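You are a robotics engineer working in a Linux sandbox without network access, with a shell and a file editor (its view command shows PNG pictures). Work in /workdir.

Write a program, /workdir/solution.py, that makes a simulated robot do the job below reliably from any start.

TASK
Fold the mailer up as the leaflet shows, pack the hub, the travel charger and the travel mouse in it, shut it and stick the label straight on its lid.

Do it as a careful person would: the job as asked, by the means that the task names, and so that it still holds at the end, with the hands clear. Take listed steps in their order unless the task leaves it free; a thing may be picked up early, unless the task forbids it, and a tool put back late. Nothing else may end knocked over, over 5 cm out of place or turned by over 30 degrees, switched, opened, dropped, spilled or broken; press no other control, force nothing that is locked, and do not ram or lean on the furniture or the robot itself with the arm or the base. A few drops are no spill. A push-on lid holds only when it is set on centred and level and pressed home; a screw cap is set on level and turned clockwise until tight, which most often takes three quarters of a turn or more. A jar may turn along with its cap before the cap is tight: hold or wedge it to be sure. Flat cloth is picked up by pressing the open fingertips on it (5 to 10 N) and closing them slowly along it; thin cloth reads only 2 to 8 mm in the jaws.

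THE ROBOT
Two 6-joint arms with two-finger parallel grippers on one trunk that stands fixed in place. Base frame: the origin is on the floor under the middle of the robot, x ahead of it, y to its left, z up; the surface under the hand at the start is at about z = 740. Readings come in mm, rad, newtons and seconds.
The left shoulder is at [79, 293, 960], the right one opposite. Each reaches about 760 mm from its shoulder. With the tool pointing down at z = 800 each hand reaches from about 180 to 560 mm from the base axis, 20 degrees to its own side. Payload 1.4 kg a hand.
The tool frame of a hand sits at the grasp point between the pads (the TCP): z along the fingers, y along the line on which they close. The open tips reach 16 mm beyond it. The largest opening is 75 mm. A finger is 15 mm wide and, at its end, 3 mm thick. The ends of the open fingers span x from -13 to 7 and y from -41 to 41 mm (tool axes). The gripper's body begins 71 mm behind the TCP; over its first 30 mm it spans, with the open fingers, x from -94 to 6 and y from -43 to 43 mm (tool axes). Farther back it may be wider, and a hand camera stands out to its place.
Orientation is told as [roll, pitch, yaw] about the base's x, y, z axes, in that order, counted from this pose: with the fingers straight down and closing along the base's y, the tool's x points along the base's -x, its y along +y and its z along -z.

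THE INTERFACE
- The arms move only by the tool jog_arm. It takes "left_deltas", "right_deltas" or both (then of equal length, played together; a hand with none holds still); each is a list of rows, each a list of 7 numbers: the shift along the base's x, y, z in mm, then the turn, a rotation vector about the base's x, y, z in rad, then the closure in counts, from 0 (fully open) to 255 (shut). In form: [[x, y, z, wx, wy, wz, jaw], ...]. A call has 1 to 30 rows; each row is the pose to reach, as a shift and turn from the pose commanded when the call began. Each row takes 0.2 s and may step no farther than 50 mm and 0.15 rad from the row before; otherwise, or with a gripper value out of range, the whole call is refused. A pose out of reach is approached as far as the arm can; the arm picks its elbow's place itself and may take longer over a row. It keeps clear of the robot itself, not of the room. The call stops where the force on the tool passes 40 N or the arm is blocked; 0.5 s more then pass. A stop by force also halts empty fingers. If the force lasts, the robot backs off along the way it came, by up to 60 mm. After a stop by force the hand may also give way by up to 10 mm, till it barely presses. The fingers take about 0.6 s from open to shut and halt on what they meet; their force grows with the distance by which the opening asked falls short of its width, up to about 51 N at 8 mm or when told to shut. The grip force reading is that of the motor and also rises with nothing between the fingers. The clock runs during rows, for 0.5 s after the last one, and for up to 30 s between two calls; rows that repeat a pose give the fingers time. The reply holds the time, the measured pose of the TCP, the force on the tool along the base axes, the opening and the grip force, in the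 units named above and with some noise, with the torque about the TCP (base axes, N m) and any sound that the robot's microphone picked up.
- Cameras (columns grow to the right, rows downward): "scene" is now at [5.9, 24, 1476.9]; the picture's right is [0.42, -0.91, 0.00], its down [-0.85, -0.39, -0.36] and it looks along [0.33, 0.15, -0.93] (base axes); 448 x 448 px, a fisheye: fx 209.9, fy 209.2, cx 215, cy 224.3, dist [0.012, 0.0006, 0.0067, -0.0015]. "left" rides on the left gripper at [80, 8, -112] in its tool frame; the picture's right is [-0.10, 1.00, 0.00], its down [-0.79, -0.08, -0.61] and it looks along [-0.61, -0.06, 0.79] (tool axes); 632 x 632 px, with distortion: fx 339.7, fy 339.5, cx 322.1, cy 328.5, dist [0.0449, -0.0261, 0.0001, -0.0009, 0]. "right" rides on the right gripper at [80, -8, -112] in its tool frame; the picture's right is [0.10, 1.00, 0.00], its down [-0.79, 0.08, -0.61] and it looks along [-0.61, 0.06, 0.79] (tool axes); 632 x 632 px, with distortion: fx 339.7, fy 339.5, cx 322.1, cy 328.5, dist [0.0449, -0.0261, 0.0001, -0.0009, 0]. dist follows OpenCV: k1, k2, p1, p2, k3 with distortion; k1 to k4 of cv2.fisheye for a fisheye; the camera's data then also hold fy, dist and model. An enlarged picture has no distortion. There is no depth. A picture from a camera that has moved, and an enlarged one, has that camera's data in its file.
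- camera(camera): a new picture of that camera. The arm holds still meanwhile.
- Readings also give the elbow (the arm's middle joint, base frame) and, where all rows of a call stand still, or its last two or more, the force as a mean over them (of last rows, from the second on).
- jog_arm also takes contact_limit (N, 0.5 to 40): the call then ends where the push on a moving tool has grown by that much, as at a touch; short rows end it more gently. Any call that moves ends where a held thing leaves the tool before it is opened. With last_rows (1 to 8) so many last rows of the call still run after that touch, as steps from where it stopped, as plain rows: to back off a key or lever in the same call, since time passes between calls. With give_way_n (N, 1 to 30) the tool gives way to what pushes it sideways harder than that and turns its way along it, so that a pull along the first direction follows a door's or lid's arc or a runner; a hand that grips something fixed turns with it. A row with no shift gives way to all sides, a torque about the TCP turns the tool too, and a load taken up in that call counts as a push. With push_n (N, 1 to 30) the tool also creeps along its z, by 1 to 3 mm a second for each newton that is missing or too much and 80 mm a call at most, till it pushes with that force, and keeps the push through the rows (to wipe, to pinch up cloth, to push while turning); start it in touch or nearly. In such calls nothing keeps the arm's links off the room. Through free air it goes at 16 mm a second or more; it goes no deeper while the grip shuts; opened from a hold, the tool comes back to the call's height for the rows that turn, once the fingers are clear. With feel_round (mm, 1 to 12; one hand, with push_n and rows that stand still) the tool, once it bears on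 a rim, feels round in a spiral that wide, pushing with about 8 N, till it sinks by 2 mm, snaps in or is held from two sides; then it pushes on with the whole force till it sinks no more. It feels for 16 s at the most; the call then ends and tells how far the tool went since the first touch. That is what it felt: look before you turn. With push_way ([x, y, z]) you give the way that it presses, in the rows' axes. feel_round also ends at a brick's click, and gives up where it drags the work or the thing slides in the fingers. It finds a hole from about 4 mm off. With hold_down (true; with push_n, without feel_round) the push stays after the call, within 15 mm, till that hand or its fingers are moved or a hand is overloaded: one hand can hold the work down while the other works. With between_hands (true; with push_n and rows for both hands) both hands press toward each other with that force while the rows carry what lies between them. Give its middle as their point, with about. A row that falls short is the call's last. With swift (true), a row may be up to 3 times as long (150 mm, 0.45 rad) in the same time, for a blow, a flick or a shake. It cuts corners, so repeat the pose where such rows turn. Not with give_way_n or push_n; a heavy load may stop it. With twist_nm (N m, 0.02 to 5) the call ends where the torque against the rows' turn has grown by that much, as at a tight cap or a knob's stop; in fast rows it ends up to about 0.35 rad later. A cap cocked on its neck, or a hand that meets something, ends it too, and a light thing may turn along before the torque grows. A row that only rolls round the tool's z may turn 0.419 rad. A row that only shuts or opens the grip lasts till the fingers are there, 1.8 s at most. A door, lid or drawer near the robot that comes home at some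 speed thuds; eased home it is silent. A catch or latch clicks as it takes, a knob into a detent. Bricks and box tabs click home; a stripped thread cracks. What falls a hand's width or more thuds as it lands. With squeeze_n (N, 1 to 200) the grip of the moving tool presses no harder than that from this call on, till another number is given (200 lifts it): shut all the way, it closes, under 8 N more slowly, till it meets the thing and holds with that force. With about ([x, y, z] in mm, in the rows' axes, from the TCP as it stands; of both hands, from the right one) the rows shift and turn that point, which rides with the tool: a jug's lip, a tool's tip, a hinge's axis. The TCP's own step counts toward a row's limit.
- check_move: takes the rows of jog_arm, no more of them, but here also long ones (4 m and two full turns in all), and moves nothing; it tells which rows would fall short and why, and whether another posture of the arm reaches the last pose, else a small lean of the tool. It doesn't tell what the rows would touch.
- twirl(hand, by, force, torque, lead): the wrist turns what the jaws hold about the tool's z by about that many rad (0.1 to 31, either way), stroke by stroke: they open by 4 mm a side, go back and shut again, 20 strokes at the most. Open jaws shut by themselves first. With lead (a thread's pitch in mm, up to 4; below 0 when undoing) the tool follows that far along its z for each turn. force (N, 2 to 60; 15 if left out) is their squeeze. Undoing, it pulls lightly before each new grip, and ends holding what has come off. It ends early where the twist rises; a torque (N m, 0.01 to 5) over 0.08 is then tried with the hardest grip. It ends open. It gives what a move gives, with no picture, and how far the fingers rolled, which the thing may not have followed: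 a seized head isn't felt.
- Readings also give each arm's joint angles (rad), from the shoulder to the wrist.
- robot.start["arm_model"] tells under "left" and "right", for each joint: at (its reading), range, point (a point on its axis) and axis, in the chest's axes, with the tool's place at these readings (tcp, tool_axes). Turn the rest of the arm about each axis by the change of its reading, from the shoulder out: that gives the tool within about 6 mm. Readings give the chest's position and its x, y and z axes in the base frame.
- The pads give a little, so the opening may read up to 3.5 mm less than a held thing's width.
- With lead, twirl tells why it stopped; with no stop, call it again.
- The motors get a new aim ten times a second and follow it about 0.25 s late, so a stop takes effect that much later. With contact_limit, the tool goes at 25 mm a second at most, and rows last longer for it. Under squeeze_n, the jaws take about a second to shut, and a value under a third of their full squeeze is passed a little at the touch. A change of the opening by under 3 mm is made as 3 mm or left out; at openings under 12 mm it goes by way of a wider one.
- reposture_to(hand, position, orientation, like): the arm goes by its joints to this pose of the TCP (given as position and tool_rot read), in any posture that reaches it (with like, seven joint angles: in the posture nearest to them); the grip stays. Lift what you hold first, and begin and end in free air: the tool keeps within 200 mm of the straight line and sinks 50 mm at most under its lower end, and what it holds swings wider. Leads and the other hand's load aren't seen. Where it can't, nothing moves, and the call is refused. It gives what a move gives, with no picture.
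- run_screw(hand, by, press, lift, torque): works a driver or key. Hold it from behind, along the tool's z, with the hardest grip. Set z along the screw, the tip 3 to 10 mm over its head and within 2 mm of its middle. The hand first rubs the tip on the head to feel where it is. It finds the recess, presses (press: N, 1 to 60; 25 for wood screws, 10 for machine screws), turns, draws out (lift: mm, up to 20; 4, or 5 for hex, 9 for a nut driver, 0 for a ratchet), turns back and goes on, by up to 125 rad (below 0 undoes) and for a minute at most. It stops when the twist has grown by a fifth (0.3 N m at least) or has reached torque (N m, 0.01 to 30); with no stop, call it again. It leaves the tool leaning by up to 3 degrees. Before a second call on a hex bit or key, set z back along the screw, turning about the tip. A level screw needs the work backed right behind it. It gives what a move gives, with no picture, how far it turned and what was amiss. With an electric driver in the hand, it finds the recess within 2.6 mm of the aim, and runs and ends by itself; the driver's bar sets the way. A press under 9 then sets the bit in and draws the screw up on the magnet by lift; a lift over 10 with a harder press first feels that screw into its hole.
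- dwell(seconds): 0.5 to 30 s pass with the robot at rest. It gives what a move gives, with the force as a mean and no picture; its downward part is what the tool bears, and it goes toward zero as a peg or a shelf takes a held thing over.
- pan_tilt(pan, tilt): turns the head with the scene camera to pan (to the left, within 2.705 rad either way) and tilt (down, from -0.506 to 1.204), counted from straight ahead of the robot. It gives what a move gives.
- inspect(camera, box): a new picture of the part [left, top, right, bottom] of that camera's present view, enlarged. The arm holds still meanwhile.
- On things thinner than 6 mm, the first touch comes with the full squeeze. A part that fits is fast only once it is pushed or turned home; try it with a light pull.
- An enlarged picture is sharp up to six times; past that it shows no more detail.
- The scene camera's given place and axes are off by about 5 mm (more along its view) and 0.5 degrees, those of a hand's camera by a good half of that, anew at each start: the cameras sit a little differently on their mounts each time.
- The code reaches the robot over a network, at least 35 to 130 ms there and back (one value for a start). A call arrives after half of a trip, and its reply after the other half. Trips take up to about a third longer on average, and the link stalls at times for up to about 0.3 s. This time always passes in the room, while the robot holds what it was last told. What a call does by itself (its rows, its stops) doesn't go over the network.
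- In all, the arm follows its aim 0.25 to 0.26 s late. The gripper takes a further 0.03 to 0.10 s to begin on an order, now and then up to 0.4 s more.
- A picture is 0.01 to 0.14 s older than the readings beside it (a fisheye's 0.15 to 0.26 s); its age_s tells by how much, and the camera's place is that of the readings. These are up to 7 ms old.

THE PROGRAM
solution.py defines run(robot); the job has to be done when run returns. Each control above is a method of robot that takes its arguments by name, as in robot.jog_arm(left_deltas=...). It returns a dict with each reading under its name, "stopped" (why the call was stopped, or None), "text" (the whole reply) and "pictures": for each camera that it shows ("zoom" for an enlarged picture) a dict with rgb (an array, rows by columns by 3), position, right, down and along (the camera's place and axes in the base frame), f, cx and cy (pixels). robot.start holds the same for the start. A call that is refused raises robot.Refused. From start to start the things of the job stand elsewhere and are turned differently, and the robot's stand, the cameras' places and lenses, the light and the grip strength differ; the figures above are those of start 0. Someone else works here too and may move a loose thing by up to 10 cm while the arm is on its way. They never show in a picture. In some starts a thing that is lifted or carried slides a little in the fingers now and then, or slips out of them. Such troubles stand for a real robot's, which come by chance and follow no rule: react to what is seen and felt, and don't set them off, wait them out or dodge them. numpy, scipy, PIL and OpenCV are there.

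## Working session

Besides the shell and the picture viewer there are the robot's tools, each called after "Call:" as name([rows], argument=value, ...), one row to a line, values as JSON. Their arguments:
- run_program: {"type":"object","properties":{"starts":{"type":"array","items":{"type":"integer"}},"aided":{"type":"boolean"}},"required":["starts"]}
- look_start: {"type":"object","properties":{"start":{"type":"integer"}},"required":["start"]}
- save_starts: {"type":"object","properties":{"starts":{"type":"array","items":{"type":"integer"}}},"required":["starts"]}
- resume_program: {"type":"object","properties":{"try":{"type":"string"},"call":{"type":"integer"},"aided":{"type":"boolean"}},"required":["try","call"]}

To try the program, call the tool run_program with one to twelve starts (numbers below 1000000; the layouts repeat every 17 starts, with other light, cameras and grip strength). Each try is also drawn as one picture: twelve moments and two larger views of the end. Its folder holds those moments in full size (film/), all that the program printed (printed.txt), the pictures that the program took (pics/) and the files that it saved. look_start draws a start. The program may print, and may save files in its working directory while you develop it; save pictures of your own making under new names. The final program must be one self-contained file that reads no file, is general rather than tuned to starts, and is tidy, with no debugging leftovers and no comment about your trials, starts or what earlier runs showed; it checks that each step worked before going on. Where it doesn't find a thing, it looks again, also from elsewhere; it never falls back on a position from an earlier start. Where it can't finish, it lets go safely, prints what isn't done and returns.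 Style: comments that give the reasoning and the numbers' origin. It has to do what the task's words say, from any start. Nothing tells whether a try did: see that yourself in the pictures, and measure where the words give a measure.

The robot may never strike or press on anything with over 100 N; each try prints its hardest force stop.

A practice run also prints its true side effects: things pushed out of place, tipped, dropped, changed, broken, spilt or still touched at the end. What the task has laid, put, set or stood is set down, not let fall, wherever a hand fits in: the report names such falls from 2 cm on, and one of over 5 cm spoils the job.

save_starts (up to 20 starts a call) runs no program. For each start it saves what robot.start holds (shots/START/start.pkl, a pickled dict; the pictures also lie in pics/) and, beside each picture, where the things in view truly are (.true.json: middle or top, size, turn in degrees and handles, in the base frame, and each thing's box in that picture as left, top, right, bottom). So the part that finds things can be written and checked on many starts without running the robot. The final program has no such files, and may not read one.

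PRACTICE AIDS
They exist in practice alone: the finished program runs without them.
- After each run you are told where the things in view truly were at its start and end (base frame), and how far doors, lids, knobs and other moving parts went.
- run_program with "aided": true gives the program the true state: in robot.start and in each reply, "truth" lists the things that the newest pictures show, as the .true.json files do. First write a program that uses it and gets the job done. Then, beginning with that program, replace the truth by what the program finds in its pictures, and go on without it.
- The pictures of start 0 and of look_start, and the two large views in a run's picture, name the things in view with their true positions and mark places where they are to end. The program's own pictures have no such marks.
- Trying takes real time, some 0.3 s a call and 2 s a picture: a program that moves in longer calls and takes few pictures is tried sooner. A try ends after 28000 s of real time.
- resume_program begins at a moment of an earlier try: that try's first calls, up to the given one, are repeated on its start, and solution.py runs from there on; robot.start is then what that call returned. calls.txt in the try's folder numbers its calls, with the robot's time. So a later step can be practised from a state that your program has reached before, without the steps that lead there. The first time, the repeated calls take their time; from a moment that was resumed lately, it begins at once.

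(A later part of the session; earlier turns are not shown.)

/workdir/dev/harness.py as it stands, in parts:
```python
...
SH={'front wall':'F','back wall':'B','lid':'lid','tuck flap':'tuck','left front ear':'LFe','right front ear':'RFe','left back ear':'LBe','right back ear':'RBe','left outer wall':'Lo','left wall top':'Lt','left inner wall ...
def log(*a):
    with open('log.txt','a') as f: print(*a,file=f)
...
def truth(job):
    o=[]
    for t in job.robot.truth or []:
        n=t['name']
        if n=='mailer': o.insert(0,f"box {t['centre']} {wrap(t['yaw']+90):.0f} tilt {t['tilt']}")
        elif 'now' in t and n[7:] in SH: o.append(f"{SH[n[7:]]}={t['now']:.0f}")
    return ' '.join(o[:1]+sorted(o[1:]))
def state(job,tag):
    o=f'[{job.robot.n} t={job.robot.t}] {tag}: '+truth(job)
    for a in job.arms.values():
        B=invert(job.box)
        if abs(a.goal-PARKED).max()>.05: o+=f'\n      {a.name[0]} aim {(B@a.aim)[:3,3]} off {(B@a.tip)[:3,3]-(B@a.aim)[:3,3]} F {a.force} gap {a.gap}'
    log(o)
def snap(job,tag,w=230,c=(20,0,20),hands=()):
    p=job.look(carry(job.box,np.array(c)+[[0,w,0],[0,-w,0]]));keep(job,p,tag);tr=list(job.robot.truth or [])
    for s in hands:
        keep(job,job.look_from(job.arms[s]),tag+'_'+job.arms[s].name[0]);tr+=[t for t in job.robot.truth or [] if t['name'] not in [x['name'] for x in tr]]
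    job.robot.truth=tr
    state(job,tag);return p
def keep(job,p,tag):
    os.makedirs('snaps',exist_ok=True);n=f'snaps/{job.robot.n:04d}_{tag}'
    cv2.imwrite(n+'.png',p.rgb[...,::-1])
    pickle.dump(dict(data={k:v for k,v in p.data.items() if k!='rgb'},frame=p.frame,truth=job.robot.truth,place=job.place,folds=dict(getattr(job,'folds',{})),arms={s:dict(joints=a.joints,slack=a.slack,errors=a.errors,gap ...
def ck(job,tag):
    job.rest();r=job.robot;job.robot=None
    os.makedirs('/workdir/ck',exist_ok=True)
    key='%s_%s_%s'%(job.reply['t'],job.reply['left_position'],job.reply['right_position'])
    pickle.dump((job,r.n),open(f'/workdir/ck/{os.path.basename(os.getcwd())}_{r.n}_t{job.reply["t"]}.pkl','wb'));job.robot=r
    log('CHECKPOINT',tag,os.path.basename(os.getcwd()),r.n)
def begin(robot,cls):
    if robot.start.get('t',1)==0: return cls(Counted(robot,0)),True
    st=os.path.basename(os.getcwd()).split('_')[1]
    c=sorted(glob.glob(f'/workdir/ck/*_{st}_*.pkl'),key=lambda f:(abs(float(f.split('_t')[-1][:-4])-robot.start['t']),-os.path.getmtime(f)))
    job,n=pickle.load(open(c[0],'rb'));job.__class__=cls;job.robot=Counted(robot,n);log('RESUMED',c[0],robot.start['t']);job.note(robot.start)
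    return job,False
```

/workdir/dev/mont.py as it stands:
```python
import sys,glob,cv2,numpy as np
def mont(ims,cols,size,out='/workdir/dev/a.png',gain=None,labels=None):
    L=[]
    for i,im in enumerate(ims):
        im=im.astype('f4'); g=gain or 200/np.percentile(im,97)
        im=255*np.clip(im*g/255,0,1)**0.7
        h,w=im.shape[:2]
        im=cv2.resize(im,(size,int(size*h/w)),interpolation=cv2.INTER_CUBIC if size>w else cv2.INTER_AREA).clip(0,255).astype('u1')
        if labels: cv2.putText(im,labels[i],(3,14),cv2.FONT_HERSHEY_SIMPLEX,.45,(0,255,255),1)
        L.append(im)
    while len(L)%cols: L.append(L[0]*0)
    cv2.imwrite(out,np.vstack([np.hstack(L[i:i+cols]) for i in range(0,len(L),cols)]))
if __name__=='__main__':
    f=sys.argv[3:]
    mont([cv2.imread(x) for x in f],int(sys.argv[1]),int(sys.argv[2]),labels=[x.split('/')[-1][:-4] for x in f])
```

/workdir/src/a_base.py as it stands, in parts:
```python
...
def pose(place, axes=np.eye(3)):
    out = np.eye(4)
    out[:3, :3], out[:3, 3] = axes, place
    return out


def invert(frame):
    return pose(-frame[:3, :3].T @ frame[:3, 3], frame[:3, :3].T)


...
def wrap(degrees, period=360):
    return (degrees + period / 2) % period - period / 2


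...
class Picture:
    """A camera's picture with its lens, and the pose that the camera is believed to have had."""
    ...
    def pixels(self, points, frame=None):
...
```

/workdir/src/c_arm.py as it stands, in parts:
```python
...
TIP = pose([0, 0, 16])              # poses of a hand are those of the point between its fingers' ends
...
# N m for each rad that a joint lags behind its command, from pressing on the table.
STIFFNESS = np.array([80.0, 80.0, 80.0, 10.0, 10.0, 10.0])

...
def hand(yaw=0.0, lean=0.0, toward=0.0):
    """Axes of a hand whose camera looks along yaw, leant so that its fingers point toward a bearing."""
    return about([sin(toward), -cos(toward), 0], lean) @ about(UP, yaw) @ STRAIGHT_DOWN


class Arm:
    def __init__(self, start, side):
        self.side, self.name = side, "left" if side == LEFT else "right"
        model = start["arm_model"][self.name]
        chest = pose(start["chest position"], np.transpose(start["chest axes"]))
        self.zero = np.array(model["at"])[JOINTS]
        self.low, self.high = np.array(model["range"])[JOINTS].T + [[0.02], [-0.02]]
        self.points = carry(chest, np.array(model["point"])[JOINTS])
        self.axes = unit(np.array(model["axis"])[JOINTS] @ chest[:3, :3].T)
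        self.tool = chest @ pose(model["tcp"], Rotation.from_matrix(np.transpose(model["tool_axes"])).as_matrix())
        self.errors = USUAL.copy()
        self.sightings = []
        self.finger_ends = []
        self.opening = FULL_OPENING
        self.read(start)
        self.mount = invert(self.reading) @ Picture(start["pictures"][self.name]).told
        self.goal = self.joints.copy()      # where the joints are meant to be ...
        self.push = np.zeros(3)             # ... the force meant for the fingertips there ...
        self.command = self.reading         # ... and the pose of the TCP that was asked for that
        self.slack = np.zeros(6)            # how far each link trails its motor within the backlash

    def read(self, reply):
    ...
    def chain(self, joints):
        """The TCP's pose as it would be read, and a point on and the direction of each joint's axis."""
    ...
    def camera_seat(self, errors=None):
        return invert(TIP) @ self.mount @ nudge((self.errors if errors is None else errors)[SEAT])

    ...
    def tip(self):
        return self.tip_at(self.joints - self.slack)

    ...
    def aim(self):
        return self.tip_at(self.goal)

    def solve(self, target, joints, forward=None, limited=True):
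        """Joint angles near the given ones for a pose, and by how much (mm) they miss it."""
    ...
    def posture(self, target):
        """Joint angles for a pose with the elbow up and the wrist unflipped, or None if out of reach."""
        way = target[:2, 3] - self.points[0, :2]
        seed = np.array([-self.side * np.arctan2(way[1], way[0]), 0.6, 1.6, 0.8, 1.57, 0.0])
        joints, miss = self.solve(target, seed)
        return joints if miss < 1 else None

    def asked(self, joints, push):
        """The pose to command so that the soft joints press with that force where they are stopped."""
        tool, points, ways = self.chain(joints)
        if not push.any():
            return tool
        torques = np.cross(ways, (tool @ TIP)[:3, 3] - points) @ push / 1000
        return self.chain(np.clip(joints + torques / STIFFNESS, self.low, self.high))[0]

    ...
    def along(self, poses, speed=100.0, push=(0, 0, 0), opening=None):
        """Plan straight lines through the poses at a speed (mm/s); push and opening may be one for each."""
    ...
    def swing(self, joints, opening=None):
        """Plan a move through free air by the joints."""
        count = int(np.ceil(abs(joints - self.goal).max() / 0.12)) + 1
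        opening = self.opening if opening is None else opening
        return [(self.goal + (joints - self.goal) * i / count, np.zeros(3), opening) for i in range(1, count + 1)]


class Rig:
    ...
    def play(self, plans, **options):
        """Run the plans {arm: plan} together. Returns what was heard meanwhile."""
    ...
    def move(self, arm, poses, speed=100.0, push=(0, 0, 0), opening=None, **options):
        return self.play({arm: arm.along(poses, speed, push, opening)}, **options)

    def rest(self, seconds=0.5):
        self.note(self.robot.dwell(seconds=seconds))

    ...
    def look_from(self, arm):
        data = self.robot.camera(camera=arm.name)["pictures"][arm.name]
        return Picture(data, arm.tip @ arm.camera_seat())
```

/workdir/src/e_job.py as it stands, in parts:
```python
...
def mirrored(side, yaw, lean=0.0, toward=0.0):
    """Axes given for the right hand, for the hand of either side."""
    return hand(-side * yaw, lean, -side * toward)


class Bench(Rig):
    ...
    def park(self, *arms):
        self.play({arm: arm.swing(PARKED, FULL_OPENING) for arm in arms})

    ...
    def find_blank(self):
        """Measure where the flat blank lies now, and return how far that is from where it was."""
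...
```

```bash
cd /workdir; cat > solution.py <<'E'
import sys;sys.path.insert(0,'/workdir/dev')
from harness import *
def run(robot):
    j,fresh=begin(robot,Bench);L,R=j.arms[LEFT],j.arms[RIGHT]
    def rep(a,tag,pic=False):
        qc=a.solve(a.command,a.joints,lambda q:a.chain(q)[0])[0];t,P,A=a.chain(a.joints);B=invert(j.box);s=''
        if pic:
            p=j.look_from(a);g=B@p.frame;keep(j,p,'p')
        log(tag,'tip',(B@a.tip)[:3,3],'F',a.force,'dq',(qc-a.joints)*1000,'tau*10',-10*(np.cross(A,(t[:3,3]-P)/1000)@a.force+A@j.reply[a.name+'_moment']),s)
    for a,ax in ((L,(30,0,0)),(R,(45,35,45))):
        T=j.box@pose([0,a.side*40,CARD],mirrored(a.side,*ax))
        j.play({a:a.swing(a.posture(pose([0,0,80])@T),0)})
        j.move(a,[pose([0,0,8])@T]);rep(a,'above');j.rest();rep(a,'  ');j.rest(1);rep(a,'  ')
        for z in [3,1,-1,-3,-6,-10,-3]:
            j.move(a,[pose([0,0,z])@T],30);rep(a,z);j.rest(1);rep(a,'  ',z in(1,-10))
            if z==-6: j.rest(4);rep(a,'  ')
        j.move(a,[pose([0,0,-6])@T],30)
        for d in [(3,0),(6,0),(12,0),(12,3),(12,6),(12,12),(12,25)]:
            j.move(a,[pose([*d,-6])@T],30);j.rest(.5);rep(a,d);log('     ',truth(j)[:40])
        j.move(a,[pose([0,0,100])@a.aim]);j.park(a);j.find_blank()
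E
```

```text
(no output)
```

Call:
resume_program(try="008_start1", call=44, aided=true)

```text
start 1: the program ran to its end; ended at 170 s after 78 calls; force stops 0; side effects: none; picture: runs/009_start1/film.png
truly, at the start (base frame, mm): mailer middle [419.0, 37.0, 741.0], turned -91.0 degrees; hub middle [558.0, 265.0, 748.0], turned -106.0 degrees; mailer inside top [423.0, 37.0, 743.0], turned -91.0 degrees; travel charger middle [346.0, -248.0, 751.0], turned -26.0 degrees; travel mouse middle [473.0, 427.0, 752.0], turned -119.0 degrees; label middle [657.0, -173.0, 815.0], turned -52.0 degrees; mailer right front ear middle [333.0, -86.0, 741.0], turned to -0.0 degrees (shut 90.0, open 0.0); mailer right wall top middle [416.0, -127.0, 741.0], turned to 0.0 degrees (shut 90.0, open 0.0); mailer right outer wall middle [417.0, -95.0, 741.0], turned to -0.0 degrees (shut 90.0, open 0.0); mailer right inner wall middle [416.0, -158.0, 741.0], turned to 0.0 degrees (shut 90.0, open 0.0); mailer left front ear middle [337.0, 163.0, 741.0], turned to -0.0 degrees (shut 90.0, open 0.0); mailer front wall middle [334.0, 39.0, 741.0], turned to 0.0 degrees (shut 90.0, open 0.0); mailer left outer wall middle [421.0, 169.0, 741.0], turned to -0.0 degrees (shut 90.0, open 0.0); mailer left wall top middle [421.0, 201.0, 741.0], turned to 0.0 degrees (shut 90.0, open 0.0); mailer left inner wall middle [421.0, 232.0, 741.0], turned to 0.0 degrees (shut 90.0, open 0.0); mailer right back ear middle [500.0, -89.0, 741.0], turned to 0.0 degrees (shut 90.0, open 0.0)
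truly, at the end (base frame, mm): mailer middle [444.0, 69.0, 742.0], turned -92.0 degrees; hub middle [559.0, 269.0, 748.0], turned -106.0 degrees; mailer inside top [448.0, 69.0, 743.0], turned -92.0 degrees; travel charger middle [346.0, -248.0, 751.0], turned -26.0 degrees; travel mouse middle [473.0, 427.0, 752.0], turned -119.0 degrees; label middle [657.0, -173.0, 815.0], turned -52.0 degrees; orange clip caddy middle [340.0, 450.0, 759.0], turned -84.0 degrees; mailer left front ear middle [365.0, 197.0, 742.0], turned to 0.0 degrees (shut 90.0, open 0.0); mailer left inner wall middle [451.0, 264.0, 742.0], turned to -0.0 degrees (shut 90.0, open 0.0); mailer left wall top middle [450.0, 233.0, 742.0], turned to 0.0 degrees (shut 90.0, open 0.0); mailer left outer wall middle [449.0, 201.0, 742.0], turned to 0.0 degrees (shut 90.0, open 0.0)
truly, parts that move: mailer right front ear turns from 90 (shut) to 0 (open) degrees: -0 at the start, -0 to -0 on the way, 0 at the end; mailer right wall top turns from 90 (shut) to 0 (open) degrees: 0 at the start, 0 to 0 on the way, -0 at the end; mailer right outer wall turns from 90 (shut) to 0 (open) degrees: -0 at the start, -0 to -0 on the way, 0 at the end; mailer right inner wall turns from 90 (shut) to 0 (open) degrees: 0 at the start, 0 to 0 on the way, -0 at the end; mailer left front ear turns from 90 (shut) to 0 (open) degrees: -0 at the start, -0 to -0 on the way, 0 at the end; mailer front wall turns from 90 (shut) to 0 (open) degrees: 0 at the start, 0 to 0 on the way, 0 at the end; mailer left outer wall turns from 90 (shut) to 0 (open) degrees: -0 at the start, -0 to -0 on the way, 0 at the end; mailer left wall top turns from 90 (shut) to 0 (open) degrees: 0 at the start, 0 to 0 on the way, 0 at the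 end
```

```bash
cd /workdir; cat $(ls -d runs/* | tail -1)/log.txt | tr -s ' '
```

```text
RESUMED /workdir/ck/008_start1_44_t72.7.pkl 72.7
above tip [ 0.7 40.3 14.7] F [0.3 0.1 1.6] dq [ 1.7 5.1 6. -11.5 4.7 2.8] tau*10 [ 0.4 6.4 3.4 -0.5 -0.6 0.8] 
 tip [ 0.6 40.3 14.7] F [ 0. -0.2 1.2] dq [ 1.6 5.4 5.4 -11.2 4.7 2.7] tau*10 [-0.5 4.8 2.5 -0.4 0.4 -0.3] 
 tip [ 0.6 40.3 14.7] F [-0. -0.1 0.9] dq [ 1.6 5.4 5.4 -11.2 4.7 2.7] tau*10 [-0.2 3.2 1.4 -0.6 0.1 -0.2] 
3 tip [ 0.5 39.8 9.2] F [ 0.3 -1. 0.6] dq [ 0.4 3.8 6.3 -10.6 4.7 3.5] tau*10 [-3. 3.6 3.7 1.4 1.4 -0.2] 
 tip [ 0.4 39.8 9.3] F [-0. 0.1 0.6] dq [ 0.3 4.3 5.8 -10.6 4.7 3.4] tau*10 [ 0.2 2.3 0.9 -0.4 -0.5 0.2] 
1 tip [ 0.3 40.8 6.1] F [-3.8 2.5 1.6] dq [ 1.9 1.4 5.7 -10.6 4.7 4. ] tau*10 [ -0.3 -2.4 -13.1 -11.6 -0.1 0.3] 
 tip [ 0.5 40.6 6.3] F [-2.6 1.4 0.8] dq [ 1.8 2.7 4.4 -8.6 4.7 3.8] tau*10 [-1.5 -3.1 -9.4 -7.8 0.2 0.2] 
-1 tip [ 0.6 40.8 3.7] F [-1.3 0.8 1.4] dq [ 2.3 -0.2 7.1 -10.4 4.7 4.4] tau*10 [-0.5 2.4 -3. -4.4 -0.3 0.3] 
 tip [ 0.6 40.8 3.7] F [-1.4 0.6 0.7] dq [ 2.3 -0.2 7.1 -10.4 4.7 4.4] tau*10 [-1.1 0.2 -3.7 -3.7 0.7 -0.1] 
-3 tip [ 0.3 40.1 1.7] F [ 0. -0.1 2.5] dq [ 0.6 1.6 3.9 -6.9 4.6 2.7] tau*10 [-0.9 9.9 4.7 -1. 0.4 0.4] 
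 tip [ 0.4 40.2 1.8] F [-0.3 -0.3 2.7] dq [ 0.9 1.7 4.1 -7.3 4.6 3. ] tau*10 [-1.7 10.7 4.9 -1.1 0.8 -0.2] 
-6 tip [ 0.2 40.2 1.3] F [-0.6 0.3 4.7] dq [ 0.7 7.1 4.9 -13.4 4.6 2.7] tau*10 [-0.4 17.7 6.7 -3.1 0.3 0. ] 
 tip [ 0.2 40.2 1.3] F [-0.6 0.8 4.9] dq [ 0.7 7.1 4.9 -13.4 4.6 2.7] tau*10 [ 1.2 17.7 6. -3.9 -0.4 0.3] 
 tip [ 0.2 40.2 1.3] F [-0.4 0.4 5.1] dq [ 0.7 7.1 4.9 -13.4 4.6 2.7] tau*10 [ 0.3 18.8 7.2 -3.5 -0.1 0.2] 
-10 tip [ 0. 40.4 0.6] F [ 0.6 -1.1 10.9] dq [ 1.6 12.7 8.2 -24.3 5.7 3.6] tau*10 [-2.5 46. 24.6 -1. 1.3 -0.3] 
 tip [ 0. 40.6 0.6] F [ 1. -0.8 11.4] dq [ 1.9 13.1 7.4 -23.9 5.7 4. ] tau*10 [-0.9 48.3 26.1 -0.8 0.5 0.3] 
-3 tip [ 0.3 40.7 1.5] F [ 3.4 -2.1 4.9] dq [ 2.4 3.3 2.1 -5.9 5.6 3.4] tau*10 [ 0.4 27.5 23.5 7.9 0.2 0.1] 
 tip [ 0.3 40.7 1.5] F [ 2.5 -2.2 4.3] dq [ 2.4 3.3 2.1 -5.9 5.6 3.4] tau*10 [-2.1 23.7 19.8 6.3 1.1 -0.2] 
(3, 0) tip [-0.3 39.8 1.3] F [-3. 1.2 5.4] dq [ -1.2 12.1 -5.5 -13. 4.7 -1.1] tau*10 [-2.9 15.5 -0.9 -9.3 1.1 -0.2] 
 box [419.0, 37.0, 741.0] -1 tilt 0 B=-0 
(6, 0) tip [ 0.3 40.1 1. ] F [-3.3 1.5 5.8] dq [ -2.7 10.3 -5.3 -20.4 6.9 -2.6] tau*10 [ -2.7 16.1 -1.7 -10.6 1.3 0. ] 
 box [419.0, 37.0, 741.0] -1 tilt 0 B=-0 
(12, 0) tip [ 1.9 40.3 1.3] F [-4.1 0.8 4.2] dq [ -3.1 8.6 -4.1 -35.9 16.1 -8.1] tau*10 [ -6.8 8.8 -6.1 -11.5 2.8 -0.7] 
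 box [419.0, 37.0, 741.0] -1 tilt 0 B=-0 
(12, 3) tip [ 2.3 40.9 0.9] F [ 0.4 -3.2 7. ] dq [ -3.7 4.6 3.4 -36.4 24.3 -10.6] tau*10 [-10.3 32.2 20.2 2.1 4.6 -1.3] 
 box [420.0, 38.0, 741.0] -1 tilt 0 B=-0 
(12, 6) tip [ 2.5 41.2 0.7] F [ 0.7 -4. 7.6] dq [ -3.5 2.2 8.2 -34.8 35.5 -12.5] tau*10 [-12.7 36.1 23.7 3.6 5.3 -1.5] 
 box [420.0, 38.0, 741.0] -1 tilt 0 B=-0 
(12, 12) tip [ 3.1 43. 0.9] F [ 0.6 -4.8 8.8] dq [ -4.3 6.9 2.5 -20. 51.1 -16.3] tau*10 [-16.2 41.5 27.2 4. 7.4 -1.7] 
 box [420.0, 39.0, 741.0] -1 tilt 0 B=0 F
(12, 25) tip [ 6.1 54.2 1.1] F [ 0.2 -3.8 6.2] dq [ -3.9 6.2 7.1 -12.6 49.8 -21.9] tau*10 [-12.5 28.9 19.1 2.9 7.1 -2.4] 
 box [423.0, 48.0, 741.0] -1 tilt 0 B=0 F
above tip [ 0.2 -40.9 11.5] F [0.3 0.3 1.2] dq [ 0.4 4.3 -8.5 8.6 0.6 2.1] tau*10 [ 0.5 6. 5. 2.1 -0.3 -0.4] 
 tip [ 0.2 -40.9 11.5] F [-0.2 -0.2 1.1] dq [ 0.2 3.8 -6.3 5. -0.1 1.2] tau*10 [ 0.3 4.4 2.1 0.5 -0.3 -0.1] 
 tip [ 0.2 -40.9 11.5] F [0. 0.1 1.2] dq [ 0.2 3.8 -6.3 5. -0.1 1.2] tau*10 [-0.4 5.3 3.5 1.3 0.2 -0. ] 
3 tip [ -0.5 -41.4 7.2] F [-1.1 -0.8 0.7] dq [ 0.3 6.9 -7.5 1. 1.1 2.9] tau*10 [-0.5 0.4 -3.6 -2.3 0.4 -0.3] 
 tip [ -0.5 -41.4 7.2] F [-0.9 -0.5 1.1] dq [ 0.3 6.9 -7.5 1. 1.1 2.9] tau*10 [-0.9 2.7 -1.3 -1.3 0.3 -0.1] 
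1 tip [ -0.1 -42. 4.8] F [-1.3 -0.1 0.6] dq [ 1.8 6. -8.1 2.6 0.8 2.5] tau*10 [-3.6 0.3 -2.9 -2. 1. -0.1] 
 tip [ -0.1 -42. 4.8] F [-0.5 -0.5 1.2] dq [ 1.8 6. -8.1 2.6 0.8 2.5] tau*10 [-0.3 4.3 0.9 -0. 0.4 0.3] 
-1 tip [ 0. -41.1 4.2] F [-1.8 -0.7 2.7] dq [ 0.4 9. -7. 0.5 0. 1.4] tau*10 [-2.7 8.3 0.1 -1.1 0.9 -0.4] 
 tip [ 0. -41.1 4.2] F [-1.2 -0.6 2.7] dq [ 0.4 9. -7. 0.5 0. 1.4] tau*10 [-1.3 8.7 1.5 -0.7 0.7 -0.5] 
-3 tip [ 1.9 -40.2 3.8] F [-1.8 -1. 6.1] dq [ 1.8 10.3 -4.7 3.9 0.9 2.5] tau*10 [-2. 22.6 8.3 1.6 1. -0.1] 
 tip [ 1.8 -40.2 3.7] F [-2.4 -2.2 7.2] dq [ 1.7 9.7 -2.9 0.7 0.8 2.4] tau*10 [ 0.7 25.2 6.5 0.1 0.3 -0.2] 
-6 tip [ 3.1 -38.7 3.1] F [-5.1 -3.9 11.6] dq [ 1.1 13.9 -2.9 5.6 0.4 1.9] tau*10 [-2. 39. 6.5 -1.4 1.6 -0.1] 
 tip [ 3.1 -38.7 3.2] F [-4.1 -3.4 10.5] dq [ 1.1 14.2 -2.9 5.2 0.4 1.9] tau*10 [-0.2 35.9 7.6 -0.4 0.9 -0.6] 
 tip [ 3.1 -38.7 3.2] F [-4.1 -3.3 10.5] dq [ 1.1 14.2 -2.9 5.2 0.4 1.9] tau*10 [-0.6 36.2 7.9 -0.2 0.8 -0.4] 
-10 tip [ 5.7 -36.1 2.3] F [-4.4 -4.3 14.3] dq [ 0.5 18.1 -3.1 17.5 -0. 1.5] tau*10 [ 1.5 51.7 15.1 2.4 1. -0.2] 
 tip [ 5.6 -36.1 2.3] F [-4.4 -3.7 15.3] dq [ 0.3 18.3 -3.5 17.7 -0.1 1.4] tau*10 [-0.3 56.9 19.5 4.4 1.6 -0.4] 
-3 tip [ 5.4 -35.7 4.3] F [2.4 1.5 0.8] dq [-0.7 5.6 -8.1 40.2 -0.7 0.6] tau*10 [ 2.2 9.6 14. 7.5 -1. 0.4] 
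 tip [ 5.3 -35.7 4.2] F [1.9 2. 1.2] dq [-0.5 5.4 -8.4 40.5 0.6 2.3] tau*10 [-1.3 11. 14.6 7.4 0.2 0.2] 
(3, 0) tip [ 5.6 -35.7 3.4] F [-3.7 -2.5 8. ] dq [-1.1 14.1 -9.3 23.9 0.8 -3.1] tau*10 [-2.6 27.2 4.5 -0.8 1.7 -0.4] 
 box [429.0, 54.0, 741.0] -1 tilt 0 B=-0 
(6, 0) tip [ 6.9 -35.1 3.4] F [-4. -2.5 8.2] dq [-1.7 14.7 -7.7 16.6 7. -4.6] tau*10 [-3.3 27.5 4.2 -1.3 1.9 -0.6] 
 box [430.0, 55.0, 741.0] -1 tilt 0 B=-0 
(12, 0) tip [ 13.1 -33.4 3.2] F [-4. -1.9 7.6] dq [ -0.2 11.1 -2. 14.7 15.5 -10. ] tau*10 [-5.4 26.2 4.6 -0.9 3. -1. ] 
 box [435.0, 57.0, 741.0] -1 tilt 0 B=0 F
(12, 3) tip [ 13.7 -32.6 3.4] F [-3.1 -2.2 7.1] dq [ 1.6 13.3 -4.1 12.3 16.2 -6. ] tau*10 [-1.7 25.3 5.3 -0.3 2. -0.8] 
 box [436.0, 58.0, 741.0] -1 tilt 0 B=-0 
(12, 6) tip [ 14.8 -30. 3.6] F [-2.9 -2.4 8.3] dq [ 2.1 12.9 -3. 13.5 12.3 -1.4] tau*10 [-0.4 30.5 8.7 0.9 1.3 -0.3] 
 box [438.0, 59.0, 741.0] -1 tilt 0 B=-0 
(12, 12) tip [ 16.2 -26.3 3.3] F [-2.6 -3.3 7.5] dq [ 3.3 13. -4.9 15. 1.8 5.4] tau*10 [ 3.9 26.3 5. -0.9 -0.6 0. ] 
 box [440.0, 62.0, 741.0] -2 tilt 0 B=0 F
(12, 25) tip [ 18.9 -15.7 3.5] F [-2.1 -4.1 7.9] dq [ 4.6 13.2 -8. 22.6 -14. 14.5] tau*10 [ 7.8 28.7 6. -0.8 -2.5 1.3] 
 box [444.0, 69.0, 741.0] -2 tilt 0 B=0 F
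```

```bash
cd /workdir
python3 - <<'E'
s=open('src/c_arm.py').read()
s=s.replace("STIFFNESS = np.array([80.0, 80.0, 80.0, 10.0, 10.0, 10.0])","STIFFNESS = np.array([300.0, 280.0, 250.0, 22.0, 15.0, 10.0])")
s=s.replace("""        self.slack = np.zeros(6) ""","""        self.trim = np.zeros(3)             # added to each command, for what the tool rests off it
        self.slack = np.zeros(6) """)
s=s.replace("""        if not push.any():
            return tool
""","")
s=s.replace("return self.chain(np.clip(joints + torques / STIFFNESS, self.low, self.high))[0]","return pose(self.trim) @ self.chain(np.clip(joints + torques / STIFFNESS, self.low, self.high))[0]")
s=s.replace("""    def rest(self""","""    def settle(self, *arms):
        \"\"\"In free air, take out what the hands have come to rest off their aims.\"\"\"
        for _ in range(2):
            off = {arm: arm.aim[:3, 3] - arm.tip[:3, 3] for arm in arms}
            arms = [arm for arm in arms if np.linalg.norm(off[arm]) > 1.2]
            for arm in arms:
                arm.trim = np.clip(arm.trim + 0.8 * off[arm], -12, 12)
            if arms:
                self.play({arm: arm.along([arm.aim]) * 2 for arm in arms})

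    def rest(self""")
open('src/c_arm.py','w').write(s)
E
cat > solution.py <<'E'
import sys;sys.path.insert(0,'/workdir/dev')
from harness import *
def run(robot):
    j,fresh=begin(robot,Bench);L,R=j.arms[LEFT],j.arms[RIGHT]
    L.trim=np.zeros(3);R.trim=np.zeros(3)
    def at(p,ax,pt=(0,0,0)): return j.box@pose(np.array(p,float)-ax@np.array(pt,float),ax)
    hl=hand(20,10,-60);H=at([25,70,CARD],hl)
    ax=hand(90,40,0);op=30;pt=(0,op/2,0)
    log((ax@np.array(pt)))
    j.play({L:L.swing(L.posture(pose([0,0,80])@H),0),R:R.swing(R.posture(at([-122,-45,80],ax,pt)),op)})
    j.play({L:L.along([pose([0,0,10])@H]),R:R.along([at([-120,-45,12],ax,pt)])});j.settle(L,R);state(j,'above')
    j.play({L:L.along([H,H],30,[(0,0,0),(0,0,-14)]),R:R.along([at([-120,-45,2],ax,pt)],30,(0,0,-1.5))});snap(j,'down',120,(-60,0,0),[RIGHT])
    j.move(R,[at([-113.4,-45,2],ax,pt)]*2,20,[(0,0,-1.5),(5,0,-1)]);snap(j,'butt',120,(-60,0,0),[RIGHT])
    def arc(a,r): return [-FLOOR_X-r*cos(a),-45,1.4+r*sin(a)]
    for a0,a1 in((0,10),(10,30)):
        A=np.linspace(a0,a1,5)
        j.move(R,[at(arc(a,57),ax,pt) for a in A],20,[(4*cos(a),0,-4*sin(a)) for a in A]);snap(j,f'lift{a1}',120,(-60,0,0),[RIGHT])
    j.move(R,[at(arc(15,57),ax,pt),at(arc(30,48),ax,pt),at(arc(45,48),ax,pt)],40);state(j,'45')
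    ck(j,'lifted')
    for top in (45,60,90,110,130):
        A=np.arange(20,top+1,5)
        j.move(R,[at(arc(a,50),ax,pt) for a in A],60,opening=50);state(j,f'push{top}')
        j.move(R,[at(arc(a,50),ax,pt) for a in A[::-2]]+[at(arc(8,50),ax,pt)],60);state(j,'back');j.rest(5);snap(j,'rest',120,(-60,0,0))
    j.rest(30);snap(j,'rest',120,(-60,0,0));j.rest(30);j.rest(30);snap(j,'rest',120,(-60,0,0))
E
```

```text
(no output)
```

Call:
resume_program(try="008_start1", call=44, aided=true)

```text
start 1: the program ran to its end; ended at 239 s after 42 calls; force stops 0; side effects: kit box is still touched; kit box front is still touched; picture: runs/010_start1/film.png
truly, at the start (base frame, mm): mailer middle [419.0, 37.0, 741.0], turned -91.0 degrees; hub middle [558.0, 265.0, 748.0], turned -106.0 degrees; mailer inside top [423.0, 37.0, 743.0], turned -91.0 degrees; travel charger middle [346.0, -248.0, 751.0], turned -26.0 degrees; travel mouse middle [473.0, 427.0, 752.0], turned -119.0 degrees; label middle [657.0, -173.0, 815.0], turned -52.0 degrees; mailer right front ear middle [333.0, -86.0, 741.0], turned to -0.0 degrees (shut 90.0, open 0.0); mailer right wall top middle [416.0, -127.0, 741.0], turned to 0.0 degrees (shut 90.0, open 0.0); mailer right outer wall middle [417.0, -95.0, 741.0], turned to -0.0 degrees (shut 90.0, open 0.0); mailer right inner wall middle [416.0, -158.0, 741.0], turned to 0.0 degrees (shut 90.0, open 0.0); mailer left front ear middle [337.0, 163.0, 741.0], turned to -0.0 degrees (shut 90.0, open 0.0); mailer front wall middle [334.0, 39.0, 741.0], turned to 0.0 degrees (shut 90.0, open 0.0); mailer left outer wall middle [421.0, 169.0, 741.0], turned to -0.0 degrees (shut 90.0, open 0.0); mailer left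 wall top middle [421.0, 201.0, 741.0], turned to 0.0 degrees (shut 90.0, open 0.0); mailer left inner wall middle [421.0, 232.0, 741.0], turned to 0.0 degrees (shut 90.0, open 0.0); mailer right back ear middle [500.0, -89.0, 741.0], turned to 0.0 degrees (shut 90.0, open 0.0)
truly, at the end (base frame, mm): mailer middle [419.0, 37.0, 741.0], turned -91.0 degrees; hub middle [558.0, 265.0, 748.0], turned -106.0 degrees; mailer inside top [423.0, 37.0, 743.0], turned -91.0 degrees; travel charger middle [346.0, -248.0, 751.0], turned -26.0 degrees; travel mouse middle [473.0, 427.0, 752.0], turned -119.0 degrees; label middle [657.0, -173.0, 815.0], turned -52.0 degrees; mailer front wall middle [334.0, 38.0, 741.0], turned to -0.0 degrees (shut 90.0, open 0.0); mailer left outer wall middle [420.0, 169.0, 741.0], turned to 0.0 degrees (shut 90.0, open 0.0); mailer left back ear middle [504.0, 161.0, 741.0], turned to 0.0 degrees (shut 90.0, open 0.0); mailer right front ear middle [333.0, -86.0, 742.0], turned to -0.0 degrees (shut 90.0, open 0.0); mailer left wall top middle [421.0, 201.0, 742.0], turned to -0.0 degrees (shut 90.0, open 0.0); mailer back wall middle [504.0, 36.0, 741.0], turned to 0.0 degrees (shut 90.0, open 0.0); mailer left front ear middle [337.0, 163.0, 741.0], turned to 0.0 degrees (shut 90.0, open 0.0); mailer left inner wall middle [421.0, 232.0, 742.0], turned to -0.0 degrees (shut 90.0, open 0.0); mailer right outer wall middle [417.0, -95.0, 742.0], turned to -0.0 degrees (shut 90.0, open 0.0); mailer left lid wing middle [590.0, 148.0, 741.0], turned to 0.0 degrees (shut 90.0, open 0.0)
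truly, parts that move: mailer right front ear turns from 90 (shut) to 0 (open) degrees: -0 at the start, -0 to -0 on the way, -0 at the end; mailer right wall top turns from 90 (shut) to 0 (open) degrees: 0 at the start, 0 to 0 on the way, 0 at the end; mailer right outer wall turns from 90 (shut) to 0 (open) degrees: -0 at the start, -0 to -0 on the way, -0 at the end; mailer right inner wall turns from 90 (shut) to 0 (open) degrees: 0 at the start, 0 to 0 on the way, 0 at the end; mailer left front ear turns from 90 (shut) to 0 (open) degrees: -0 at the start, -0 to -0 on the way, 0 at the end; mailer front wall turns from 90 (shut) to 0 (open) degrees: 0 at the start, 0 to 0 on the way, -0 at the end; mailer left outer wall turns from 90 (shut) to 0 (open) degrees: -0 at the start, -0 to -0 on the way, 0 at the end; mailer left wall top turns from 90 (shut) to 0 (open) degrees: 0 at the start, 0 to 0 on the way, -0 at the end
```

```bash
cd /workdir; cat > dev/show.sh <<'E'
#!/bin/bash
# show.sh [cols size [glob [run]]]: log + montage of snaps of the newest run
cd /workdir; r=${4:-$(ls -d runs/* | tail -1)}; echo $r; cat $r/log.txt | tr -s ' '; python3 dev/mont.py ${1:-4} ${2:-380} $r/snaps/${3:-*}.png; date
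E
chmod +x dev/show.sh; dev/show.sh 5 300
```

```text
runs/010_start1
RESUMED /workdir/ck/008_start1_44_t72.7.pkl 72.7
[-11.5 0. -9.6]
[47 t=78.8] above: box [419.0, 37.0, 741.0] -1 tilt 0 B=-0 F=0 LBe=0 LFe=-0 Li=0 Lo=-0 Lt=0 Lw=0 RFe=-0 Ro=-0
 l aim [25. 70. 12.8] off [ 0.2 0.2 -0.4] F [ 0. -0.1 1.7] gap 0.0
 r aim [-108.5 -45. 21.6] off [-1. 0.3 -0.4] F [-0.2 -1.2 1.7] gap 29.9
[50 t=80.8] down: box [419.0, 37.0, 741.0] -1 tilt 0 B=0 F=0 LBe=0 LFe=0 Li=0 Lo=0 Lt=0 Lw=0 RFe=-0 Ro=-0
 l aim [25. 70. 2.8] off [-1.9 1.7 -3.5] F [-0.6 1.6 15.5] gap 0.0
 r aim [-108.5 -45. 11.6] off [-1. -1.5 -2.2] F [-0.4 0.2 1.1] gap 29.9
[53 t=82.4] butt: box [419.0, 37.0, 741.0] -1 tilt 0 B=0 F=-0 LBe=0 LFe=0 Li=-0 Lo=0 Lt=-0 Lw=0 RFe=0 Ro=-0
 l aim [25. 70. 2.8] off [-1.9 1.7 -3.6] F [ 0.8 1.7 16.2] gap 0.0
 r aim [-101.9 -45. 11.6] off [3.1 0.1 0.4] F [-3.2 -2.3 2.4] gap 29.9
[56 t=84.1] lift10: box [419.0, 37.0, 741.0] -1 tilt 0 B=0 F=-0 LBe=0 LFe=0 Li=-0 Lo=0 Lt=-0 Lw=0 RFe=0 Ro=-0
 l aim [25. 70. 2.8] off [-1.9 1.7 -3.5] F [ 0. 0.3 15.3] gap 0.0
 r aim [-101.1 -45. 20.9] off [ 4.1 0.4 -1. ] F [ 0. 0.2 -0.9] gap 29.9
[59 t=86.7] lift30: box [419.0, 37.0, 741.0] -1 tilt 0 B=0 F=-0 LBe=0 LFe=0 Li=-0 Lo=0 Lt=-0 Lw=0 RFe=0 Ro=-0
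 l aim [25. 70. 2.8] off [-1.9 1.7 -3.5] F [ 0.2 1.2 16.6] gap 0.0
 r aim [-94.4 -45. 39.5] off [ 3.2 -0.4 -1.5] F [-0.3 0.9 -1.7] gap 29.9
[60 t=88.8] 45: box [419.0, 37.0, 741.0] -1 tilt 0 B=0 F=0 LBe=0 LFe=0 Li=-0 Lo=0 Lt=-0 Lw=0 RFe=0 Ro=-0
 l aim [25. 70. 2.8] off [-1.9 1.7 -3.5] F [-0.2 1.5 16.1] gap 0.0
 r aim [-79. -45. 45.] off [-1.1 -0.3 -3.3] F [-0.9 0.5 -1.5] gap 29.9
CHECKPOINT lifted 010_start1 61
[62 t=91.9] push45: box [419.0, 37.0, 741.0] -1 tilt 0 B=0 F=0 LBe=0 LFe=0 Li=-0 Lo=0 Lt=-0 Lw=0 RFe=0 Ro=-0
 l aim [25. 70. 2.8] off [-1.9 1.7 -3.5] F [-0.4 0.7 15.7] gap 0.0
 r aim [-80.4 -45. 46.4] off [-0.3 -1.7 -3.1] F [ 0.3 0.2 -1.7] gap 49.7
[63 t=93.5] back: box [419.0, 37.0, 741.0] -1 tilt 0 B=0 F=0 LBe=0 LFe=0 Li=-0 Lo=0 Lt=-0 Lw=0 RFe=0 Ro=-0
 l aim [25. 70. 2.8] off [-1.9 1.7 -3.5] F [-0.5 2. 15.9] gap 0.0
 r aim [-94.5 -45. 18. ] off [-0.2 -0.4 -1.4] F [-0.1 -1.1 1. ] gap 49.7
[65 t=99.0] rest: box [419.0, 37.0, 741.0] -1 tilt 0 B=0 F=0 LBe=0 LFe=0 Li=-0 Lo=0 Lt=-0 Lw=0 RFe=0 Ro=-0
 l aim [25. 70. 2.8] off [-1.9 1.7 -3.5] F [-0.1 0.7 15.9] gap 0.0
 r aim [-94.5 -45. 18. ] off [-0.2 -0.4 -1.4] F [-0. -0.9 1. ] gap 49.7
[66 t=101.5] push60: box [419.0, 37.0, 741.0] -1 tilt 0 B=0 F=0 LBe=0 LFe=0 Li=-0 Lo=0 Lt=-0 Lw=0 RFe=0 Ro=-0
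 l aim [25. 70. 2.8] off [-1.9 1.6 -3.5] F [-0.3 2.2 14.9] gap 0.0
 r aim [-70. -45. 54.3] off [-0.9 -1.7 -2.5] F [-0.9 -0.3 -1.3] gap 49.7
[67 t=103.3] back: box [419.0, 37.0, 741.0] -1 tilt 0 B=0 F=0 LBe=0 LFe=0 Li=-0 Lo=0 Lt=-0 Lw=0 RFe=0 Ro=-0
 l aim [25. 70. 2.8] off [-1.9 1.6 -3.5] F [ 0.6 1.5 16.2] gap 0.0
 r aim [-94.5 -45. 18. ] off [ 0.9 -0.3 0.5] F [-0.3 0.3 1.7] gap 49.7
[69 t=108.8] rest: box [419.0, 37.0, 741.0] -1 tilt 0 B=0 F=0 LBe=0 LFe=0 Li=-0 Lo=0 Lt=-0 Lw=0 RFe=0 Ro=-0
 l aim [25. 70. 2.8] off [-1.9 1.6 -3.5] F [-0.1 0.8 15.8] gap 0.0
 r aim [-94.5 -45. 18. ] off [ 0.8 -0.8 0.3] F [ 0.1 -0.1 1.2] gap 49.7
[70 t=112.6] push90: box [419.0, 37.0, 741.0] -1 tilt 0 B=0 F=0 LBe=0 LFe=0 Li=-0 Lo=0 Lt=-0 Lw=0 RFe=0 Ro=-0
 l aim [25. 70. 2.8] off [-2. 1.6 -3.5] F [ 0.5 1.2 15.7] gap 0.0
 r aim [-45. -45. 61.] off [-0.4 -0.6 -0.9] F [1.3 1.9 0.2] gap 49.7
[71 t=115.0] back: box [419.0, 37.0, 741.0] -1 tilt 0 B=0 F=0 LBe=0 LFe=0 Li=-0 Lo=0 Lt=-0 Lw=0 RFe=0 Ro=-0
 l aim [25. 70. 2.8] off [-2. 1.6 -3.5] F [-0.2 1. 15.9] gap 0.0
 r aim [-94.5 -45. 18. ] off [ 0.4 -0.7 -1.1] F [ 0.4 -0.1 1.5] gap 49.7
[73 t=120.6] rest: box [419.0, 37.0, 741.0] -1 tilt 0 B=0 F=0 LBe=0 LFe=0 Li=-0 Lo=0 Lt=-0 Lw=0 RFe=0 Ro=-0
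 l aim [25. 70. 2.8] off [-2. 1.6 -3.5] F [ 0. 0.8 15.9] gap 0.0
 r aim [-94.5 -45. 18. ] off [ 0.3 -0.7 -1.1] F [ 0.3 -0.1 1.1] gap 49.7
[74 t=125.1] push110: box [419.0, 37.0, 741.0] -1 tilt 0 B=0 F=0 LBe=0 LFe=0 Li=-0 Lo=0 Lt=-0 Lw=0 RFe=0 Ro=-0
 l aim [25. 70. 2.8] off [-2. 1.6 -3.5] F [-0.3 1.2 16.2] gap 0.0
 r aim [-27.9 -45. 58. ] off [-0.4 -1.7 -0.6] F [-1.9 -1.1 1.6] gap 49.7
[75 t=127.9] back: box [419.0, 37.0, 741.0] -1 tilt 0 B=0 F=-0 LBe=0 LFe=0 Li=-0 Lo=0 Lt=-0 Lw=0 RFe=0 Ro=0
 l aim [25. 70. 2.8] off [-2. 1.6 -3.5] F [-0.1 1.1 15.3] gap 0.0
 r aim [-94.5 -45. 18. ] off [ 1.5 -1.4 -0.3] F [-1.6 -1. 4.5] gap 49.7
[77 t=133.4] rest: box [419.0, 37.0, 741.0] -1 tilt 0 B=0 F=-0 LBe=0 LFe=0 Li=-0 Lo=0 Lt=-0 Lw=0 RFe=0 Ro=-0
 l aim [25. 70. 2.8] off [-2. 1.6 -3.5] F [ 0. 0.9 16.5] gap 0.0
 r aim [-94.5 -45. 18. ] off [ 1.5 -1.4 -0.3] F [-0.6 -1.1 2.9] gap 49.7
[78 t=138.7] push130: box [419.0, 37.0, 741.0] -1 tilt 0 B=0 F=0 LBe=0 LFe=0 Li=-0 Lo=0 Lt=-0 RBe=0 RFe=0 Ro=-0
 l aim [25. 70. 2.8] off [-2. 1.6 -3.5] F [ 0.8 0.7 15.3] gap 0.0
 r aim [-12.9 -45. 49.3] off [-1.5 -1.5 -1. ] F [-1.2 -1.7 1.2] gap 49.7
[79 t=141.9] back: box [419.0, 37.0, 741.0] -1 tilt 0 B=0 F=0 LBe=0 LFe=0 Li=-0 Lo=0 Lt=-0 Lw=0 RFe=0 Ro=-0
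 l aim [25. 70. 2.8] off [-2. 1.6 -3.5] F [ 1. 0.8 16.3] gap 0.0
 r aim [-94.5 -45. 18. ] off [ 0.4 -0.7 -0.4] F [ 0.8 -1.3 1.3] gap 49.7
[81 t=147.5] rest: box [419.0, 37.0, 741.0] -1 tilt 0 B=0 F=0 LBe=0 LFe=0 Li=-0 Lo=0 Lt=-0 Lw=0 RFe=0 Ro=-0
 l aim [25. 70. 2.8] off [-2. 1.6 -3.5] F [ 0.1 0.7 15.8] gap 0.0
 r aim [-94.5 -45. 18. ] off [ 0.4 -0.8 -0.5] F [ 0.1 -0.4 1.2] gap 49.7
[83 t=178.1] rest: box [419.0, 37.0, 741.0] -1 tilt 0 B=0 F=-0 LBe=0 LFe=0 Li=-0 Lo=0 Lt=-0 Lw=0 RFe=-0 Ro=-0
 l aim [25. 70. 2.8] off [-2. 1.6 -3.5] F [ 0.1 0.7 16.1] gap 0.0
 r aim [-94.5 -45. 18. ] off [ 0.3 -0.8 -0.6] F [ 0.2 -0.4 1.1] gap 49.7
[86 t=239.3] rest: box [419.0, 37.0, 741.0] -1 tilt 0 B=0 F=-0 LBe=0 LFe=0 Li=-0 Lo=0 Lt=-0 Lw=0 RFe=-0 Ro=-0
 l aim [25. 70. 2.8] off [-2.1 1.5 -3.5] F [ 0.2 0.7 16.3] gap 0.0
 r aim [-94.5 -45. 18. ] off [ 0.3 -0.8 -0.6] F [ 0.1 -0.5 1.2] gap 49.7
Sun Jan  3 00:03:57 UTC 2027
```

View /workdir/dev/a.png

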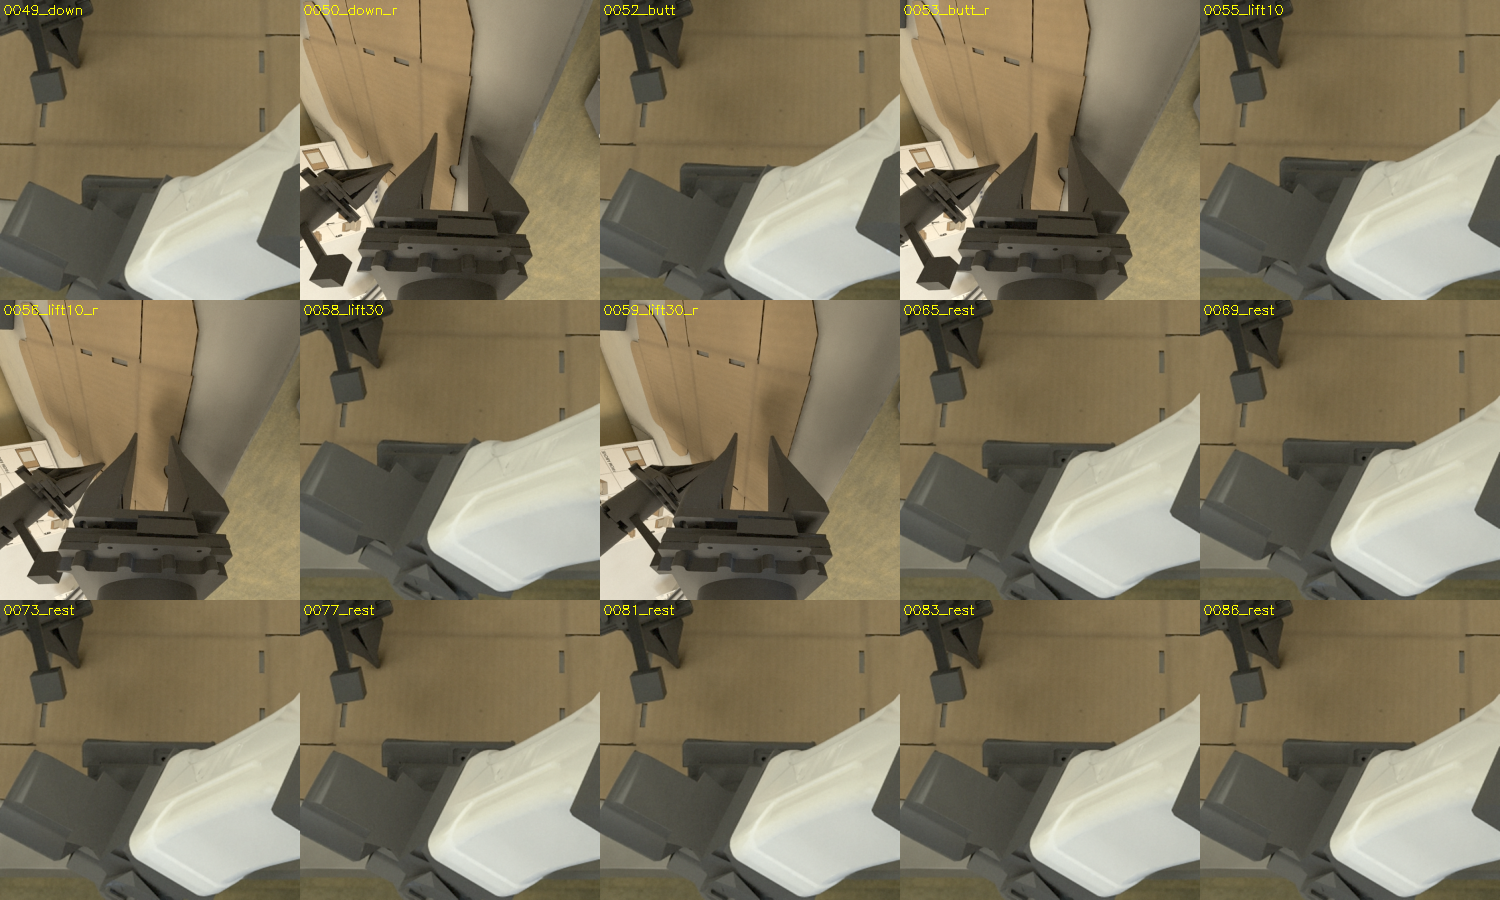

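```bash
cd /workdir; python3 - <<'E'
s=open('dev/harness.py').read()
s=s.replace("""elif 'now' in t and n[7:] in SH:""","""elif 'now' in t and n[7:] in SH and abs(t['now'])>.9:""")
s=s.replace("""f"box {t['centre']} {wrap(t['yaw']+90):.0f} tilt {t['tilt']}\"""","""'box %d,%d,%d'%tuple(t['centre'])+f" h{wrap(t['yaw']+90):.0f}"+(f" TILT {t['tilt']}" if t['tilt'] else '')""")
s=s.replace("def state(job,tag):","def state(job,tag,*arms):").replace("""    for a in job.arms.values():
        B=invert(job.box)
        if abs(a.goal-PARKED).max()>.05: o+=f'\\n      {a.name[0]} aim {(B@a.aim)[:3,3]} off {(B@a.tip)[:3,3]-(B@a.aim)[:3,3]} F {a.force} gap {a.gap}'""","""    for a in arms:
        B=invert(job.box)
        o+=f' | {a.name[0]} off {(B@a.tip)[:3,3]-(B@a.aim)[:3,3]} F {a.force.round().astype(int)} g{a.gap}'""").replace("[{job.robot.n} t={job.robot.t}]","[{job.robot.n}]")
s+='''
def tipzoom(job,a,tag,pt=(0,0,0),w=50):
    p=Picture(job.robot.start['pictures'][a.name]) if a.name in job.robot.start.get('pictures',{}) else Picture(pickle.load(open('/workdir/shots/0/start.pkl','rb'))['pictures'][a.name])
    u,v=p.pixels(pt,a.camera_seat())
    keep(job,Picture(job.robot.inspect(camera=a.name,box=[int(u-w),int(v-w),int(u+w),int(v+w)])['pictures']['zoom'],a.tip@a.camera_seat()),tag)
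'''
open('dev/harness.py','w').write(s)
E
cat > solution.py <<'E'
import sys;sys.path.insert(0,'/workdir/dev')
from harness import *
def run(robot):
    j,fresh=begin(robot,Bench);L,R=j.arms[LEFT],j.arms[RIGHT]
    L.trim=np.zeros(3);R.trim=np.zeros(3)
    def at(p,ax,pt=(0,0,0)): return j.box@pose(np.array(p,float)-ax@np.array(pt,float),ax)
    hl=hand(20,10,-60);H=at([25,70,CARD],hl)
    ax=hand(90,40,0);op=30;pt=(0,op/2,0)
    j.play({L:L.swing(L.posture(pose([0,0,80])@H),0),R:R.swing(R.posture(at([-122,-45,80],ax,pt)),op)})
    j.play({L:L.along([pose([0,0,10])@H])});j.settle(L)
    j.play({L:L.along([H,H],30,[(0,0,0),(0,0,-14)])})
    for lean,down,depth in [(40,3,6),(20,3,6),(55,3,6),(10,3,6),(40,4,14)]:
        ax=hand(90,lean,0);z0=3*sin(lean)
        j.move(R,[at([-122,-45,10],ax,pt)]);j.settle(R)
        j.move(R,[at([-122,-45,z0-down],ax,pt)],30);state(j,f'{lean} down',R)
        j.move(R,[at([-113.4+depth,-45,z0-down],ax,pt)],15);state(j,'butt',R);tipzoom(j,R,'butt',pt,35)
        j.move(R,[at([-113.4+depth+1,-45,z0+6],ax,pt)],15);tipzoom(j,R,'up',pt,35);state(j,'up',R)
        j.move(R,[at([-113.4+depth+2,-45,z0+12],ax,pt)],15);state(j,'up',R)
        j.move(R,[at([-128,-45,12],ax,pt)]);state(j,'off')
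E
```

```text
(no output)
```

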